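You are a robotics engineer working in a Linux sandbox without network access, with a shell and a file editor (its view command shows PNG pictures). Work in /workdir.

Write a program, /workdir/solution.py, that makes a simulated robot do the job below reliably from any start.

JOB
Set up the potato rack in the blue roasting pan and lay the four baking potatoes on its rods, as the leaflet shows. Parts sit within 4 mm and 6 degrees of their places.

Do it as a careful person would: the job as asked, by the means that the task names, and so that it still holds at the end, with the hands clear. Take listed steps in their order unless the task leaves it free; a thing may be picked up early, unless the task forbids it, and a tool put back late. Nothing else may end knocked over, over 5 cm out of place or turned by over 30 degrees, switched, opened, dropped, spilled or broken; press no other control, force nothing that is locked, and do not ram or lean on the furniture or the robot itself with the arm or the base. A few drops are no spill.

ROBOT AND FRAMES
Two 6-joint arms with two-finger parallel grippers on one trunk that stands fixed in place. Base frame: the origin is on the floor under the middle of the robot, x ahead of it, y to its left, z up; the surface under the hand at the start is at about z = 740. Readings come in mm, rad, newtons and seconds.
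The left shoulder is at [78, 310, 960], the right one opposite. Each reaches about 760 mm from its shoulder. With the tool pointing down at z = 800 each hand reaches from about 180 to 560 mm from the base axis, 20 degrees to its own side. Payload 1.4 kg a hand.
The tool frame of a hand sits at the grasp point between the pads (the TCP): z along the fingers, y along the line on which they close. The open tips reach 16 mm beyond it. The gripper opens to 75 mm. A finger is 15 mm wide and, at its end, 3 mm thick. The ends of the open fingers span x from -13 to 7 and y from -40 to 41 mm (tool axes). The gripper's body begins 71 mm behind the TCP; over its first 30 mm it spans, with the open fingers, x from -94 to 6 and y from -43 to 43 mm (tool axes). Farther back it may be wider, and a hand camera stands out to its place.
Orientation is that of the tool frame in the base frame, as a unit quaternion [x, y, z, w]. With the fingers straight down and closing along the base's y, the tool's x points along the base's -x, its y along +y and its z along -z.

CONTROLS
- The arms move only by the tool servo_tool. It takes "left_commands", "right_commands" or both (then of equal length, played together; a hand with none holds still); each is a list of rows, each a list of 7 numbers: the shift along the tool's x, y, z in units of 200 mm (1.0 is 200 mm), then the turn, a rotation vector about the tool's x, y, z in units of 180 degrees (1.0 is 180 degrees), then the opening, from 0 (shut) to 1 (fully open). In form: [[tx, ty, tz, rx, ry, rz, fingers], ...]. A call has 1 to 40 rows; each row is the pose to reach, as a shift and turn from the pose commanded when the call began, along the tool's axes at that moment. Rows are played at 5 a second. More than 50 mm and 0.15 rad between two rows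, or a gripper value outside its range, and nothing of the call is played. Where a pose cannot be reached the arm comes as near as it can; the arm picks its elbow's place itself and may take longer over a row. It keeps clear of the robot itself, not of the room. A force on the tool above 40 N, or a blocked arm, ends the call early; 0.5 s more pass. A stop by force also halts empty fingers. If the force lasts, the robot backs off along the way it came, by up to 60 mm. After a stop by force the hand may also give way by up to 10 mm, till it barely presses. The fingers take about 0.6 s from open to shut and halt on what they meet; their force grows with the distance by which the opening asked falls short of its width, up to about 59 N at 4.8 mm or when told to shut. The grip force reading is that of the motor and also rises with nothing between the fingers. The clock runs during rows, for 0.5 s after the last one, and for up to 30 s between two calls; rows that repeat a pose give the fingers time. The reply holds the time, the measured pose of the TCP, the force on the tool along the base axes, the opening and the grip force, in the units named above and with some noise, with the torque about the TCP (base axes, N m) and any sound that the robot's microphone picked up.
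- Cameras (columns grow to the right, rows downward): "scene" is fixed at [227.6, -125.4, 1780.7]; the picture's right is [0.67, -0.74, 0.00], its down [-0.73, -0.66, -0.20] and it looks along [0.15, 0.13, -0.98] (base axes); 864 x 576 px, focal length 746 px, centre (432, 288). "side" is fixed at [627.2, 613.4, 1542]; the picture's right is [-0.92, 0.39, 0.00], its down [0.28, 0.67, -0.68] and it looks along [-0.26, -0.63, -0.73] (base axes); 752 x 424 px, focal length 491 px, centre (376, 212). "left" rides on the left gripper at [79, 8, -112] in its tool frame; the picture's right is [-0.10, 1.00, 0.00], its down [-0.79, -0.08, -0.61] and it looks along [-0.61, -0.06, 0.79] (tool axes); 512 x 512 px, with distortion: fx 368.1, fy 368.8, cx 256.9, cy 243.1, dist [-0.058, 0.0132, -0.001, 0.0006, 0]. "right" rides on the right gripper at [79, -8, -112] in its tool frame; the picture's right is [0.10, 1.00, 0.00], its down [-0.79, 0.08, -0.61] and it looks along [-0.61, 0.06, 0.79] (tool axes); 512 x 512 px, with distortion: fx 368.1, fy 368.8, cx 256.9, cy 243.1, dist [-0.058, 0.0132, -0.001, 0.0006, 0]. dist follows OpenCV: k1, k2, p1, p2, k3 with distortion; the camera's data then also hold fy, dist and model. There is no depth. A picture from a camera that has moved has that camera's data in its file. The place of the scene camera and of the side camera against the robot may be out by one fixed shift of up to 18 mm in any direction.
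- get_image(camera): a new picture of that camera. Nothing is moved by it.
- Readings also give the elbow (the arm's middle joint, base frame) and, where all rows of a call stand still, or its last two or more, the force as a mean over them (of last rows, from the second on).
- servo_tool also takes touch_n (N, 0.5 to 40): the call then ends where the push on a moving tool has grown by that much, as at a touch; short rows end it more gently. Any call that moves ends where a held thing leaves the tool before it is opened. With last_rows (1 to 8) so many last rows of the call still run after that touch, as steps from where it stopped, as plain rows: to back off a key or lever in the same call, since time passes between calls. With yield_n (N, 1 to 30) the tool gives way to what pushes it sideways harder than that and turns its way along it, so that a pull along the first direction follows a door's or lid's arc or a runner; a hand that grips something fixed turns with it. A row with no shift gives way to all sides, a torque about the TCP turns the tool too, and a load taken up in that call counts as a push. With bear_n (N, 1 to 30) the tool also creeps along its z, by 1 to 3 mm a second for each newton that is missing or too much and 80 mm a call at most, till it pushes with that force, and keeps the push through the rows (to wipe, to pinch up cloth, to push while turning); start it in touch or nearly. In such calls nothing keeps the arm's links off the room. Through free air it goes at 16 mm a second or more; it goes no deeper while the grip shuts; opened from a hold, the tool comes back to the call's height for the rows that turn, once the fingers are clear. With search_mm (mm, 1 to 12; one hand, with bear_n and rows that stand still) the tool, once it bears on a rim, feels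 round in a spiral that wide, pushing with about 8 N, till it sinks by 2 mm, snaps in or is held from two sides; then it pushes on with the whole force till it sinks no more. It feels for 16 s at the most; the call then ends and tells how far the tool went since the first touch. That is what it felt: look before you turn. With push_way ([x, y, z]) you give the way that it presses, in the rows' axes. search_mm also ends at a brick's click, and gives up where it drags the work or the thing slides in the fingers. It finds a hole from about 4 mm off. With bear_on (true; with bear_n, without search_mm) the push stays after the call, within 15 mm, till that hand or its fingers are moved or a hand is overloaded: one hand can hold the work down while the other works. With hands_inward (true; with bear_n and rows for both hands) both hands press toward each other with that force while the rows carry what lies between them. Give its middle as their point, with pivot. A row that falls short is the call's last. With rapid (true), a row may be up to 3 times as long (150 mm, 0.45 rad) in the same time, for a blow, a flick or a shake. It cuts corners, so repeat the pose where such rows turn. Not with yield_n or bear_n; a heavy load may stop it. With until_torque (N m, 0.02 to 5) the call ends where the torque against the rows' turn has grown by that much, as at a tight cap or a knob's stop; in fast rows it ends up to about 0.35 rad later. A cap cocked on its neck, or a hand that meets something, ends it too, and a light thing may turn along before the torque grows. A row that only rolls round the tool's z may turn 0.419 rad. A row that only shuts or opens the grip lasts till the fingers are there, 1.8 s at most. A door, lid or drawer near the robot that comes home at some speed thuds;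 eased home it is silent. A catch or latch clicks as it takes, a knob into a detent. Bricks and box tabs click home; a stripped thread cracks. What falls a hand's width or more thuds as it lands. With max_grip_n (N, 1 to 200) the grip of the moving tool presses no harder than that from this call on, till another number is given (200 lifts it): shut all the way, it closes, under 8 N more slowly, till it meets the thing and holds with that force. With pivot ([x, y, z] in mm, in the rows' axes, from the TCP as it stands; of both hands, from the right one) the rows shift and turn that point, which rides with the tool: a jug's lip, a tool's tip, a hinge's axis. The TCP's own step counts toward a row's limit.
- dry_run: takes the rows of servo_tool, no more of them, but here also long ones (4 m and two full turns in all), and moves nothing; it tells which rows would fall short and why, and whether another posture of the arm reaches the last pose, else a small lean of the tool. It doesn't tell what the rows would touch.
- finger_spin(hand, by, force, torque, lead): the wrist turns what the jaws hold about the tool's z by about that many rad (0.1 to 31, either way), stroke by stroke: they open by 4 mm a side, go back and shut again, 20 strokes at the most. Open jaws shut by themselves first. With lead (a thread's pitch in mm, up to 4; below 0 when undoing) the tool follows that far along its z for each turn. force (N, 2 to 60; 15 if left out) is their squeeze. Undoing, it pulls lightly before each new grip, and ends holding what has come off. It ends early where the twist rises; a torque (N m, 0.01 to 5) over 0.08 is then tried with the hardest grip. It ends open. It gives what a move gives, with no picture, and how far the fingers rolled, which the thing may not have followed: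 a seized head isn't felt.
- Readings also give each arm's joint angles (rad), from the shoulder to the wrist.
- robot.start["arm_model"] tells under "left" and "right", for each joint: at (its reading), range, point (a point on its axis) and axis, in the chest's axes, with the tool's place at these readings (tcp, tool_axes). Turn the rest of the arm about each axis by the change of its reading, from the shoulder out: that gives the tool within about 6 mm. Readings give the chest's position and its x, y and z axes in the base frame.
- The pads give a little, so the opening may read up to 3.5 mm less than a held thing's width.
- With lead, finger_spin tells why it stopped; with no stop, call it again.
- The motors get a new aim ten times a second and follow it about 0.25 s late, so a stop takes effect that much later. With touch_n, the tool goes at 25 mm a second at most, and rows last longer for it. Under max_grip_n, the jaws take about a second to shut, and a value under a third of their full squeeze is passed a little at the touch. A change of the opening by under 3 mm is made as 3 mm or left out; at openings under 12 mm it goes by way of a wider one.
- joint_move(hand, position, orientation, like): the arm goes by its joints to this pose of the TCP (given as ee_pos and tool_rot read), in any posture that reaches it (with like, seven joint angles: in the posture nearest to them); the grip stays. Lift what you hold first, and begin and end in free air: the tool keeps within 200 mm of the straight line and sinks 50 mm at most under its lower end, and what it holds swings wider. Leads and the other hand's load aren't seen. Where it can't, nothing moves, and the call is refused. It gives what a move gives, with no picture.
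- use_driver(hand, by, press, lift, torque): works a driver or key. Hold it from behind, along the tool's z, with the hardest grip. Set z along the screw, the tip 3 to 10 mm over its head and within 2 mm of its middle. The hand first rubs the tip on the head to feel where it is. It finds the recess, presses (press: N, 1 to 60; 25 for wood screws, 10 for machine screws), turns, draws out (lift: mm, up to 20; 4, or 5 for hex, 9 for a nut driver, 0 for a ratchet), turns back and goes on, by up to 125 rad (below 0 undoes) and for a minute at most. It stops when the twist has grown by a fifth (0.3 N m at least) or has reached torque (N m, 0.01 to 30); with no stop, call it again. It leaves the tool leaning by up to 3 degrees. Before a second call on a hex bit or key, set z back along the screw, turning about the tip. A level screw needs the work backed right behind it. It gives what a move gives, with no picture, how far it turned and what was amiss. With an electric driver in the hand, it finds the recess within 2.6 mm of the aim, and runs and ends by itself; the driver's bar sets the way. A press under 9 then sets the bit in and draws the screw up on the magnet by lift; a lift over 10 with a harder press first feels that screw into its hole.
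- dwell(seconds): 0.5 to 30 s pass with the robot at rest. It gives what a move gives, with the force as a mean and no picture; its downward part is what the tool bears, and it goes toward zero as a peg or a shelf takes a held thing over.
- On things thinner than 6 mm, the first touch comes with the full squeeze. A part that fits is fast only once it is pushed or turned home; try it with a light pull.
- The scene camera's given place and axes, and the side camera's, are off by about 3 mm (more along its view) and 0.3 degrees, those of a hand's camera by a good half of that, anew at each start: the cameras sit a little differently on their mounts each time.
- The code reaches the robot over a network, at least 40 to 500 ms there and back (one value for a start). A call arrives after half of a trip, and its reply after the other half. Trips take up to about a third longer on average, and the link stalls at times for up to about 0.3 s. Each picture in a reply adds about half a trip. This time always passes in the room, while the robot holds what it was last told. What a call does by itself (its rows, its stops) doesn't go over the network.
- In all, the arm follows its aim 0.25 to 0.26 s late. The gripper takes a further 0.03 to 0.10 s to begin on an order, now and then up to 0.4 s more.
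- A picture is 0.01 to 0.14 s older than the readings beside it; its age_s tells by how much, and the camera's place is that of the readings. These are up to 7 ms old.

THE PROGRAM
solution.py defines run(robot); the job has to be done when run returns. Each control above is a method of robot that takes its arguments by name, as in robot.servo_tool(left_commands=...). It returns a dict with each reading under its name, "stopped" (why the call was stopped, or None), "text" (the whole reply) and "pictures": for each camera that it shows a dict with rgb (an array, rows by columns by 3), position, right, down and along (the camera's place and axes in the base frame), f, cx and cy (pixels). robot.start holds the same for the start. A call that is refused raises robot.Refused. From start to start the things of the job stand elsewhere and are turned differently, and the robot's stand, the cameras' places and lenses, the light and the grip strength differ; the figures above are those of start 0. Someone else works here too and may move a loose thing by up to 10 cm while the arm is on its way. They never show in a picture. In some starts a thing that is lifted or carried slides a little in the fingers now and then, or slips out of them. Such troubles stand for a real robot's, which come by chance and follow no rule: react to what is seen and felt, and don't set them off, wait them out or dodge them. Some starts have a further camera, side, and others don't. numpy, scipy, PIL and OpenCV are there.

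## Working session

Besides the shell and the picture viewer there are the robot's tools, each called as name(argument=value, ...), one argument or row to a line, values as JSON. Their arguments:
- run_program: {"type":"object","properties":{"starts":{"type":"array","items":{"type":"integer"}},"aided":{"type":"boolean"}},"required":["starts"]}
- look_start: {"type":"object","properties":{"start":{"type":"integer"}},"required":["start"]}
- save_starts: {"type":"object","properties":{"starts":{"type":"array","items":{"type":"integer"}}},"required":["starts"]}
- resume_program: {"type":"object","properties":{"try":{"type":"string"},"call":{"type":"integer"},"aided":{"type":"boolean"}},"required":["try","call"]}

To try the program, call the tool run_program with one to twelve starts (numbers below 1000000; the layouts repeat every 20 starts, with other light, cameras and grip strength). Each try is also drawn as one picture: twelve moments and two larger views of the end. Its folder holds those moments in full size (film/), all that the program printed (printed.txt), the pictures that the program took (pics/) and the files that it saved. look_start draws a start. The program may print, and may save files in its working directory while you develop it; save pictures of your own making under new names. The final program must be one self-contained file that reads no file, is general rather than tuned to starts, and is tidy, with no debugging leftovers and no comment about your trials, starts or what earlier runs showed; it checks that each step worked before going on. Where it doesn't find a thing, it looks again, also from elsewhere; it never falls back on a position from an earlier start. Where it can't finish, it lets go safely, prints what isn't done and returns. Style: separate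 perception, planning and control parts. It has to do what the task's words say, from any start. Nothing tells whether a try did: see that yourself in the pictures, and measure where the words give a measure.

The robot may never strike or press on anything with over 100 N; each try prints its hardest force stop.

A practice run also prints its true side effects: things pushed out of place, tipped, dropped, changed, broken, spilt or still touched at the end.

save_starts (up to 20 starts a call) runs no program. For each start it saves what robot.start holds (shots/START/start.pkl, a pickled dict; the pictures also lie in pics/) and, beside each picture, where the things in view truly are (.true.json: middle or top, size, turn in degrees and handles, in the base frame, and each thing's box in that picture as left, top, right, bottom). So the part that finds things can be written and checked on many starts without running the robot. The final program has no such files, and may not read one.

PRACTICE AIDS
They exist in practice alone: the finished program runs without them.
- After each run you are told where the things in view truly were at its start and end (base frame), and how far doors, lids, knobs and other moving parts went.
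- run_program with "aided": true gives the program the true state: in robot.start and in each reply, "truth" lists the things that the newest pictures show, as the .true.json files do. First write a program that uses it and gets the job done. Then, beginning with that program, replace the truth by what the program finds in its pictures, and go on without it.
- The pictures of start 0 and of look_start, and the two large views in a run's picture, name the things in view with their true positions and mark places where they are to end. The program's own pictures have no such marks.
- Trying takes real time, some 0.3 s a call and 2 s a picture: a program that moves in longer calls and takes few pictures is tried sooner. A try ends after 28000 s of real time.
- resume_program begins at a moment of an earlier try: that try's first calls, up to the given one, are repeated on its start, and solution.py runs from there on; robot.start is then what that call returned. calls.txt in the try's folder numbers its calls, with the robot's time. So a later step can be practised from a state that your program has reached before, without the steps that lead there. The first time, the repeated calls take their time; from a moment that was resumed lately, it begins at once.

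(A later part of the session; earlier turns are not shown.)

run_program(
  starts=[1,2,5,8,9],
  aided=true,
)

```text
start 1: the program ran to its end; ended at 430 s after 182 calls; force stops 0; side effects: none; picture: runs/029_start1/film.png
truly, at the start (base frame, mm): roasting pan middle [585.0, 0.0, 754.0], turned -90.0 degrees; notched plate middle [394.0, 27.0, 772.0], turned -80.0 degrees; notched plate middle [441.0, 35.0, 772.0], turned -80.0 degrees; rack rod middle [490.0, -190.0, 762.0], turned 11.0 degrees; rack rod middle [496.0, -223.0, 762.0], turned 11.0 degrees; rack rod middle [502.0, -255.0, 762.0], turned 11.0 degrees; rack rod middle [508.0, -287.0, 762.0], turned 11.0 degrees; baking potato middle [484.0, 190.0, 760.0], turned -6.0 degrees; baking potato middle [486.0, 288.0, 760.0], turned 175.0 degrees; baking potato middle [611.0, 200.0, 760.0], turned -178.0 degrees; baking potato middle [610.0, 278.0, 760.0], turned 7.0 degrees; spacer sleeve middle [430.0, -480.0, 761.0], turned -90.0 degrees; spacer sleeve middle [430.0, -550.0, 761.0], turned -90.0 degrees; ricing disc middle [530.0, -450.0, 761.0], turned -90.0 degrees; disc rest middle [530.0, -450.0, 750.0], turned -90.0 degrees; press plunger middle [530.0, -550.0, 797.0], turned -90.0 degrees
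truly, at the end (base frame, mm): roasting pan middle [585.0, 0.0, 754.0], turned -90.0 degrees; notched plate middle [340.0, 19.0, 742.0], turned -68.0 degrees; notched plate middle [584.0, -110.0, 770.0], turned 180.0 degrees; rack rod middle [490.0, -190.0, 762.0], turned 11.0 degrees; rack rod middle [496.0, -223.0, 762.0], turned 11.0 degrees; rack rod middle [502.0, -255.0, 762.0], turned 11.0 degrees; rack rod middle [508.0, -287.0, 762.0], turned 11.0 degrees; baking potato middle [484.0, 190.0, 760.0], turned -6.0 degrees; baking potato middle [486.0, 288.0, 760.0], turned 175.0 degrees; baking potato middle [611.0, 200.0, 760.0], turned -178.0 degrees; baking potato middle [610.0, 278.0, 760.0], turned 7.0 degrees; spacer sleeve middle [430.0, -480.0, 761.0], turned -90.0 degrees; spacer sleeve middle [430.0, -550.0, 761.0], turned -90.0 degrees; ricing disc middle [530.0, -450.0, 761.0], turned -90.0 degrees; disc rest middle [530.0, -450.0, 750.0], turned -90.0 degrees; press plunger middle [530.0, -550.0, 797.0], turned -90.0 degrees
  !! 28 stopped in row 6 (right hand): the held thing left the tool; the commanded pose is now the measured one []
Trouble with the right plate: the move ended early: stopped in row 6 (right hand): the held thing left the tool; the commanded pose is now the measured one
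Trouble with the right plate: the fingers missed the plate
Trouble with the right plate: the plate isn't where the fingers took it
INJECT drop left -17 6.1
Trouble with the left plate: injected
Trouble with the left plate: no plate is to be found that the fingers can get at
Trouble with the left plate: no plate is to be found that the fingers can get at
Trouble with the left plate: no plate is to be found that the fingers can get at
Trouble with the left plate: no plate is to be found that the fingers can get at
Trouble with the left plate: no plate is to be found that the fingers can get at
left to do 3

start 2: the program ran to its end; ended at 288 s after 121 calls; force stops 0; side effects: roast plate0 on the floor; picture: runs/029_start2/film.png
truly, at the start (base frame, mm): roasting pan middle [567.0, -14.0, 754.0], turned -91.0 degrees; notched plate middle [373.0, 32.0, 772.0], turned -93.0 degrees; notched plate middle [421.0, 30.0, 772.0], turned -93.0 degrees; rack rod middle [518.0, -225.0, 762.0], turned 4.0 degrees; rack rod middle [521.0, -258.0, 762.0], turned 4.0 degrees; rack rod middle [523.0, -291.0, 762.0], turned 4.0 degrees; rack rod middle [525.0, -324.0, 762.0], turned 4.0 degrees; baking potato middle [484.0, 190.0, 760.0], turned -6.0 degrees; baking potato middle [486.0, 288.0, 760.0], turned 175.0 degrees; baking potato middle [611.0, 200.0, 760.0], turned -178.0 degrees; baking potato middle [610.0, 278.0, 760.0], turned 7.0 degrees; spacer sleeve middle [430.0, -480.0, 761.0], turned -90.0 degrees; spacer sleeve middle [430.0, -550.0, 761.0], turned -90.0 degrees; plate holder middle [397.0, 31.0, 749.0], turned -93.0 degrees; ricing disc middle [530.0, -450.0, 761.0], turned -90.0 degrees; disc rest middle [530.0, -450.0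, 750.0], turned -90.0 degrees
truly, at the end (base frame, mm): roasting pan middle [567.0, -14.0, 754.0], turned -91.0 degrees; notched plate middle [429.0, -7.0, 2.0], turned -155.0 degrees; notched plate middle [564.0, -124.0, 770.0], turned 179.0 degrees; rack rod middle [518.0, -225.0, 762.0], turned 4.0 degrees; rack rod middle [521.0, -258.0, 762.0], turned 4.0 degrees; rack rod middle [523.0, -291.0, 762.0], turned 4.0 degrees; rack rod middle [525.0, -324.0, 762.0], turned 4.0 degrees; baking potato middle [484.0, 190.0, 760.0], turned -6.0 degrees; baking potato middle [486.0, 288.0, 760.0], turned 175.0 degrees; baking potato middle [611.0, 200.0, 760.0], turned -178.0 degrees; baking potato middle [610.0, 278.0, 760.0], turned 7.0 degrees; spacer sleeve middle [430.0, -480.0, 761.0], turned -90.0 degrees; spacer sleeve middle [430.0, -550.0, 761.0], turned -90.0 degrees; ricing disc middle [530.0, -450.0, 761.0], turned -90.0 degrees; disc rest middle [530.0, -450.0, 750.0], turned -90.0 degrees; press plunger middle [530.0, -550.0, 797.0], turned -90.0 degrees
INJECT drop left -11 6.0
Trouble with the left plate: injected
Trouble with the left plate: no plate is to be found that the fingers can get at
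Trouble with the left plate: no plate is to be found that the fingers can get at
Trouble with the left plate: no plate is to be found that the fingers can get at
Trouble with the left plate: no plate is to be found that the fingers can get at
Trouble with the left plate: no plate is to be found that the fingers can get at
left to do 3

start 5: the program ran to its end; ended at 438 s after 294 calls; force stops 0; side effects: none; picture: runs/029_start5/film.png
truly, at the start (base frame, mm): roasting pan middle [585.0, -50.0, 754.0], turned -90.0 degrees; notched plate middle [370.0, -16.0, 772.0], turned -89.0 degrees; notched plate middle [418.0, -16.0, 772.0], turned -89.0 degrees; rack rod middle [490.0, -261.0, 762.0], turned -2.0 degrees; rack rod middle [489.0, -294.0, 762.0], turned -2.0 degrees; rack rod middle [487.0, -327.0, 762.0], turned -2.0 degrees; rack rod middle [486.0, -360.0, 762.0], turned -2.0 degrees; baking potato middle [484.0, 140.0, 760.0], turned -6.0 degrees; baking potato middle [486.0, 238.0, 760.0], turned 175.0 degrees; baking potato middle [611.0, 150.0, 760.0], turned -178.0 degrees; baking potato middle [610.0, 228.0, 760.0], turned 7.0 degrees; spacer sleeve middle [430.0, -530.0, 761.0], turned -90.0 degrees; spacer sleeve middle [430.0, -600.0, 761.0], turned -90.0 degrees; ricing disc middle [530.0, -500.0, 761.0], turned -90.0 degrees; disc rest middle [530.0, -500.0, 750.0], turned -90.0 degrees; rod rest middle [488.0, -311.0, 751.0], turned -92.0 degrees
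truly, at the end (base frame, mm): roasting pan middle [585.0, -50.0, 754.0], turned -90.0 degrees; notched plate middle [584.0, 60.0, 770.0], turned 0.0 degrees; notched plate middle [584.0, -160.0, 770.0], turned 180.0 degrees; rack rod middle [563.0, -50.0, 788.0], turned 90.0 degrees; rack rod middle [529.0, -50.0, 788.0], turned 90.0 degrees; rack rod middle [487.0, -327.0, 762.0], turned -2.0 degrees; rack rod middle [486.0, -360.0, 762.0], turned -2.0 degrees; baking potato middle [484.0, 140.0, 760.0], turned -6.0 degrees; baking potato middle [486.0, 238.0, 760.0], turned 175.0 degrees; baking potato middle [611.0, 150.0, 760.0], turned -178.0 degrees; baking potato middle [610.0, 228.0, 760.0], turned 7.0 degrees; spacer sleeve middle [430.0, -530.0, 761.0], turned -90.0 degrees; spacer sleeve middle [430.0, -600.0, 761.0], turned -90.0 degrees; rod rest middle [488.0, -311.0, 751.0], turned -92.0 degrees; ricing disc middle [530.0, -500.0, 761.0], turned -90.0 degrees; disc rest middle [530.0, -500.0, 750.0], turned -90.0 degrees
INJECT drop right -11 7.3
Trouble with the right plate: injected
INJECT drop right 0 7.3
Trouble with rod 1: injected
left to do 0

start 8: the program ran to its end; ended at 303 s after 134 calls; force stops 0; side effects: none; picture: runs/029_start8/film.png
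truly, at the start (base frame, mm): roasting pan middle [575.0, 46.0, 754.0], turned -90.0 degrees; notched plate middle [399.0, 46.0, 772.0], turned -98.0 degrees; notched plate middle [446.0, 40.0, 772.0], turned -98.0 degrees; rack rod middle [489.0, -138.0, 762.0], turned 11.0 degrees; rack rod middle [495.0, -170.0, 762.0], turned 11.0 degrees; rack rod middle [502.0, -203.0, 762.0], turned 11.0 degrees; rack rod middle [508.0, -235.0, 762.0], turned 11.0 degrees; baking potato middle [484.0, 240.0, 760.0], turned -6.0 degrees; baking potato middle [486.0, 338.0, 760.0], turned 175.0 degrees; baking potato middle [611.0, 250.0, 760.0], turned -178.0 degrees; baking potato middle [610.0, 328.0, 760.0], turned 7.0 degrees; spacer sleeve middle [430.0, -430.0, 761.0], turned -90.0 degrees; spacer sleeve middle [430.0, -500.0, 761.0], turned -90.0 degrees; ricing disc middle [530.0, -400.0, 761.0], turned -90.0 degrees; press plunger middle [530.0, -500.0, 797.0], turned -90.0 degrees; disc rest middle [530.0, -400.0, 750.0], turned -90.0 degrees
truly, at the end (base frame, mm): roasting pan middle [544.0, 28.0, 763.0], turned -77.0 degrees; notched plate middle [572.0, -79.0, 779.0], turned -167.0 degrees; notched plate middle [435.0, -7.0, 762.0], turned -74.0 degrees; rack rod middle [489.0, -138.0, 762.0], turned 11.0 degrees; rack rod middle [495.0, -170.0, 762.0], turned 11.0 degrees; rack rod middle [502.0, -203.0, 762.0], turned 11.0 degrees; rack rod middle [508.0, -235.0, 762.0], turned 11.0 degrees; baking potato middle [484.0, 240.0, 760.0], turned -6.0 degrees; baking potato middle [486.0, 338.0, 760.0], turned 175.0 degrees; baking potato middle [611.0, 250.0, 760.0], turned -178.0 degrees; baking potato middle [610.0, 328.0, 760.0], turned 7.0 degrees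; spacer sleeve middle [430.0, -430.0, 761.0], turned -90.0 degrees; spacer sleeve middle [430.0, -500.0, 761.0], turned -90.0 degrees; ricing disc middle [530.0, -400.0, 761.0], turned -90.0 degrees; press plunger middle [530.0, -500.0, 797.0], turned -90.0 degrees; disc rest middle [530.0, -400.0, 750.0], turned -90.0 degrees
INJECT drop right -11 7.0
Trouble with the right plate: injected
Trouble with the left plate: the fingers missed the plate
Trouble with the left plate: what the right hand held has left it
Trouble with the left plate: row 1 steps farther than a row can; nothing moved
Trouble with the left plate: the pan isn't to be seen
Trouble with the left plate: no plate is to be found that the fingers can get at
Trouble with the left plate: no plate is to be found that the fingers can get at
left to do 3

start 9: the program ran to its end; ended at 917 s after 562 calls; force stops 0; side effects: none; picture: runs/029_start9/film.png
truly, at the start (base frame, mm): roasting pan middle [585.0, 50.0, 754.0], turned -90.0 degrees; notched plate middle [395.0, -10.0, 772.0], turned -102.0 degrees; notched plate middle [442.0, -20.0, 772.0], turned -102.0 degrees; rack rod middle [497.0, -172.0, 762.0], turned 11.0 degrees; rack rod middle [503.0, -204.0, 762.0], turned 11.0 degrees; rack rod middle [510.0, -237.0, 762.0], turned 11.0 degrees; rack rod middle [516.0, -269.0, 762.0], turned 11.0 degrees; baking potato middle [484.0, 240.0, 760.0], turned -6.0 degrees; baking potato middle [486.0, 338.0, 760.0], turned 175.0 degrees; baking potato middle [611.0, 250.0, 760.0], turned -178.0 degrees; baking potato middle [610.0, 328.0, 760.0], turned 7.0 degrees; spacer sleeve middle [430.0, -430.0, 761.0], turned -90.0 degrees; spacer sleeve middle [430.0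, -500.0, 761.0], turned -90.0 degrees; ricing disc middle [530.0, -400.0, 761.0], turned -90.0 degrees; press plunger middle [530.0, -500.0, 797.0], turned -90.0 degrees; disc rest middle [530.0, -400.0, 750.0], turned -90.0 degrees
truly, at the end (base frame, mm): roasting pan middle [585.0, 50.0, 754.0], turned -90.0 degrees; notched plate middle [397.0, -10.0, 772.0], turned -101.0 degrees; notched plate middle [485.0, -4.0, 762.0], turned -100.0 degrees; rack rod middle [497.0, -172.0, 762.0], turned 11.0 degrees; rack rod middle [503.0, -204.0, 762.0], turned 11.0 degrees; rack rod middle [510.0, -237.0, 762.0], turned 11.0 degrees; rack rod middle [516.0, -269.0, 762.0], turned 11.0 degrees; baking potato middle [484.0, 240.0, 760.0], turned -6.0 degrees; baking potato middle [486.0, 338.0, 760.0], turned 175.0 degrees; baking potato middle [611.0, 250.0, 760.0], turned -178.0 degrees; baking potato middle [610.0, 328.0, 760.0], turned 7.0 degrees; spacer sleeve middle [430.0, -430.0, 761.0], turned -90.0 degrees; spacer sleeve middle [430.0, -500.0, 761.0], turned -90.0 degrees; ricing disc middle [530.0, -400.0, 761.0], turned -90.0 degrees; press plunger middle [530.0, -500.0, 797.0], turned -90.0 degrees; disc rest middle [530.0, -400.0, 750.0], turned -90.0 degrees
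Trouble with the right plate: the plate isn't where the fingers took it
Trouble with the right plate: the plate doesn't go into its slots
Trouble with the right plate: the plate doesn't go into its slots
Trouble with the right plate: the plate isn't where the fingers took it
Trouble with the right plate: the plate doesn't go into its slots
Trouble with the right plate: no free way for the right arm
left to do 4
```

```bash
cd /workdir && for s in 1 9; do echo "== $s"; grep -v "^   fit" runs/029_start$s/log.txt | cut -c1-210 | head -$((s==1?34:26)); done
```

```text
== 1
chi [0.54 0.86 0.64 1.26 1.19 1.06 1.83 1.44 1.89 1.38] pan [584.28  -3.32 740.03   0.     0.    -0.77] [([585.0, 0.0, 754.0], -90.0, 0)]
  !! 28 stopped in row 6 (right hand): the held thing left the tool; the commanded pose is now the measured one []
TROUBLE the right plate the move ended early: stopped in row 6 (right hand): the held thing left the tool; the commanded pose is now the measured one 9
likely [(0.46, [440.0, 30.0, 765.0]), (0.46, [443.0, 30.0, 754.0]), (0.36, [456.0, 32.0, 744.0])] [438.33  32.01 739.  ]
loose fits [(585, 0.76), (584, 0.76), (584, 0.76), (584, 0.76)]
found loose 9 [-121.57   35.45   23.18   55.18   66.9    83.18] ('TRUE', [-122.0, 35.0, 25.0], -79, 77)
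grip plan right None
grip plan left [-68.    -9.4   29.42  70.     0.     0.  ]
TROUBLE the right plate the fingers missed the plate 12
likely [(0.33, [469.0, 36.0, 739.0]), (0.22, [474.0, 37.0, 739.0]), (0.2, [458.0, 30.0, 776.0])] [437.05  27.54 757.8 ]
loose fits [(605, 0.85), (603, 0.85), (603, 0.85), (603, 0.85)]
found loose 12 [-116.57   37.64   24.11   -3.16   -4.08  106.79] ('TRUE', [-117.0, 38.0, 26.0], -73, 4)
grip plan right [-38.   0.  36.   0. -34.   0.]
TROUBLE the right plate the plate isn't where the fingers took it 16
plate in hand 16 176 0.82 [ 5.22  0.57 -2.    0.13 -0.45  0.04]
plate in hand 17 189 0.88 [-0.05 -0.01 -0.05  0.07  0.02  0.08]
plate in hand 18 192 0.88 [-0.18  0.01 -0.02  0.02 -0.04  0.03]
aligned 1 [ 2.17  1.5  63.48  1.21 -4.87  0.12] ('TRUE', [-2.0, -109.0, 68.0], 0, 5)
  sunk 13.3 34.2
  sunk 10.7 23.5
plate in hand 19 167 0.77 [-0.02 -0.02 -0.07 -0.    0.03 -0.02]
  sunk 6.5 17.3
seated [ 2.3   0.69 -0.95 -0.03 -0.55  0.11] [-2.8, -2.1, -1.0]
left [-0.68  0.67 -0.68  0.22  0.19  0.06] ('TRUE', [-1.0, -110.0, 30.0], 0, 0)
INJECT drop left -17 6.1
TROUBLE the left plate injected 22
likely [(0.53, [360.0, 24.0, 776.0]), (0.52, [364.0, 25.0, 765.0]), (0.38, [357.0, 23.0, 754.0])] [399.1   27.43 740.25]
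loose fits [(543, 0.69), (542, 0.69), (541, 0.69), (541, 0.69)]
found loose 22 [-246.02   18.42   -2.01  -55.45  -83.19   85.71] ('TRUE', [-245.0, 19.0, 2.0], -68, 90)
grip plan left None
grip plan right None
TROUBLE the left plate no plate is to be found that the fingers can get at 25
likely [(0.57, [360.0, 25.0, 776.0]), (0.52, [364.0, 25.0, 765.0]), (0.39, [359.0, 23.0, 754.0])] [361.62  26.14 736.91]
loose fits [(574, 0.74), (574, 0.74), (574, 0.74), (574, 0.74)]
== 9
chi [0.69 0.94 2.49 1.82 1.63 0.96 0.64 0.73 0.52 0.79 0.81 0.87] pan [573.15  50.53 739.42   0.     0.    -0.07] [([585.0, 50.0, 754.0], -90.0, 0)]
TROUBLE the right plate the plate isn't where the fingers took it 10
plate in hand 10 147 0.68 [ -8.25   0.87 -23.57  -0.18  11.49   1.24]
plate in hand 11 144 0.66 [ 0.59  0.11 -0.42  0.08 -0.81  0.42]
plate in hand 12 149 0.69 [ 1.01  0.1  -0.43  0.16 -0.29  0.01]
plate in hand 13 152 0.7 [ 2.27  0.08 -1.1   0.09 -0.66 -0.12]
plate in hand 14 160 0.74 [ 2.18  0.08 -1.14  0.09 -0.44 -0.09]
plate in hand 15 154 0.72 [ 0.1  -0.04  0.02  0.02  0.03 -0.01]
plate in hand 16 149 0.7 [ 0.02 -0.01 -0.01  0.03  0.08  0.01]
aligned 5 [ 2.88  1.67 64.32  1.52 -6.29  0.2 ] ('TRUE', [0.0, -111.0, 69.0], -1, 6)
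  sunk 14.3 36.0
  sunk 11.5 24.6
  sunk 0.5 24.0
plate in hand 17 157 0.74 [-0.02 -0.01  0.08 -0.04 -0.08  0.01]
plate in hand 18 162 0.75 [-0.05  0.03 -0.01  0.    0.06  0.01]
plate in hand 19 161 0.75 [-0.03 -0.01 -0.03 -0.    0.04  0.01]
plate in hand 20 158 0.74 [-0.01 -0.02 -0.05 -0.02 -0.03 -0.02]
plate in hand 21 155 0.72 [ 0.14  0.01 -0.12  0.02  0.04  0.01]
plate in hand 22 157 0.74 [-0.14 -0.    0.12 -0.01  0.07 -0.01]
aligned 5 [ 4.31  2.3  64.46  0.32 -5.62  0.14] ('TRUE', [1.0, -110.0, 70.0], -2, 5)
  sunk 15.1 34.5
  sunk 10.5 24.0
  sunk 0.3 23.8
plate in hand 23 158 0.75 [-0.03 -0.01  0.04 -0.01 -0.04 -0.02]
plate in hand 24 156 0.74 [-0.06 -0.04  0.06 -0.03 -0.04 -0.  ]
aligned 1 [ 2.31  2.03 65.62  0.75 -5.63  0.29] ('TRUE', [-1.0, -110.0, 70.0], -1, 5)
```

```bash
cd /workdir && ls && wc -l src/* && cat build.sh
```

```text
a2.py
ba.py
ba2.py
ba3.pkl
ba3_y.pkl
base.py
build.sh
cand_plate.pkl
cand_rod.pkl
d1.py
dbg.py
dev.py
dr1.py
dr2.py
dr3.py
dr4.py
dr5.py
e1.py
e2.py
e3.py
e4.py
e5.py
ed.py
extra.py
fit3.pkl
fit_plate.pkl
fit_rod.pkl
g1.py
g1_0.pkl
g1_0.txt
g1_1.pkl
g1_1.txt
g2.py
g3.py
g4.py
g5.py
j1.py
k1.py
k2.py
kin.py
last.py
lays.py
lib.py
m1.py
m10.py
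m2.py
m3.py
m4.py
m5.py
m6.py
m7.py
m8.py
m9.py
mont.py
mt1.py
mv1.py
o1.txt
p1.py
pb.pkl
pb1.py
pb2.py
pb_out.pkl
pb_out2.pkl
pics
pot.pkl
pot_terms6.pkl
pot_terms7.pkl
pot_terms8.pkl
q1.py
q2.py
q3.py
r1.py
r2.py
r3.py
r4.py
r5.py
r6.py
r7.py
r8.py
runs
s1.py
s2.py
s3.py
s4.py
s5.py
s6.py
s7.py
s8.py
s9.py
shots
sim.py
simrun.py
solution.py
src
src_028
src_old1
src_old2
start0
t1.py
t10.py
t2.py
t3.py
t4.py
t5.py
t6.py
t7.py
t8.py
t9.py
v
v16.pkl
v16b.pkl
vis.py
   155 src/10_geometry.py
   288 src/20_view.py
   506 src/25_things.py
    99 src/30_calib.py
    95 src/35_scene.py
    61 src/36_stray.py
   237 src/40_plan.py
   142 src/45_world.py
   228 src/50_arm.py
   184 src/55_station.py
   598 src/60_job.py
  2593 total
#!/bin/bash
cd /workdir; cat src/*.py > lib.py; cat lib.py dbg.py ${1:-e1.py} > solution.py; echo "def note(*a): pass" >> lib.py; python3 -c "import ast;ast.parse(open('solution.py').read())"
```

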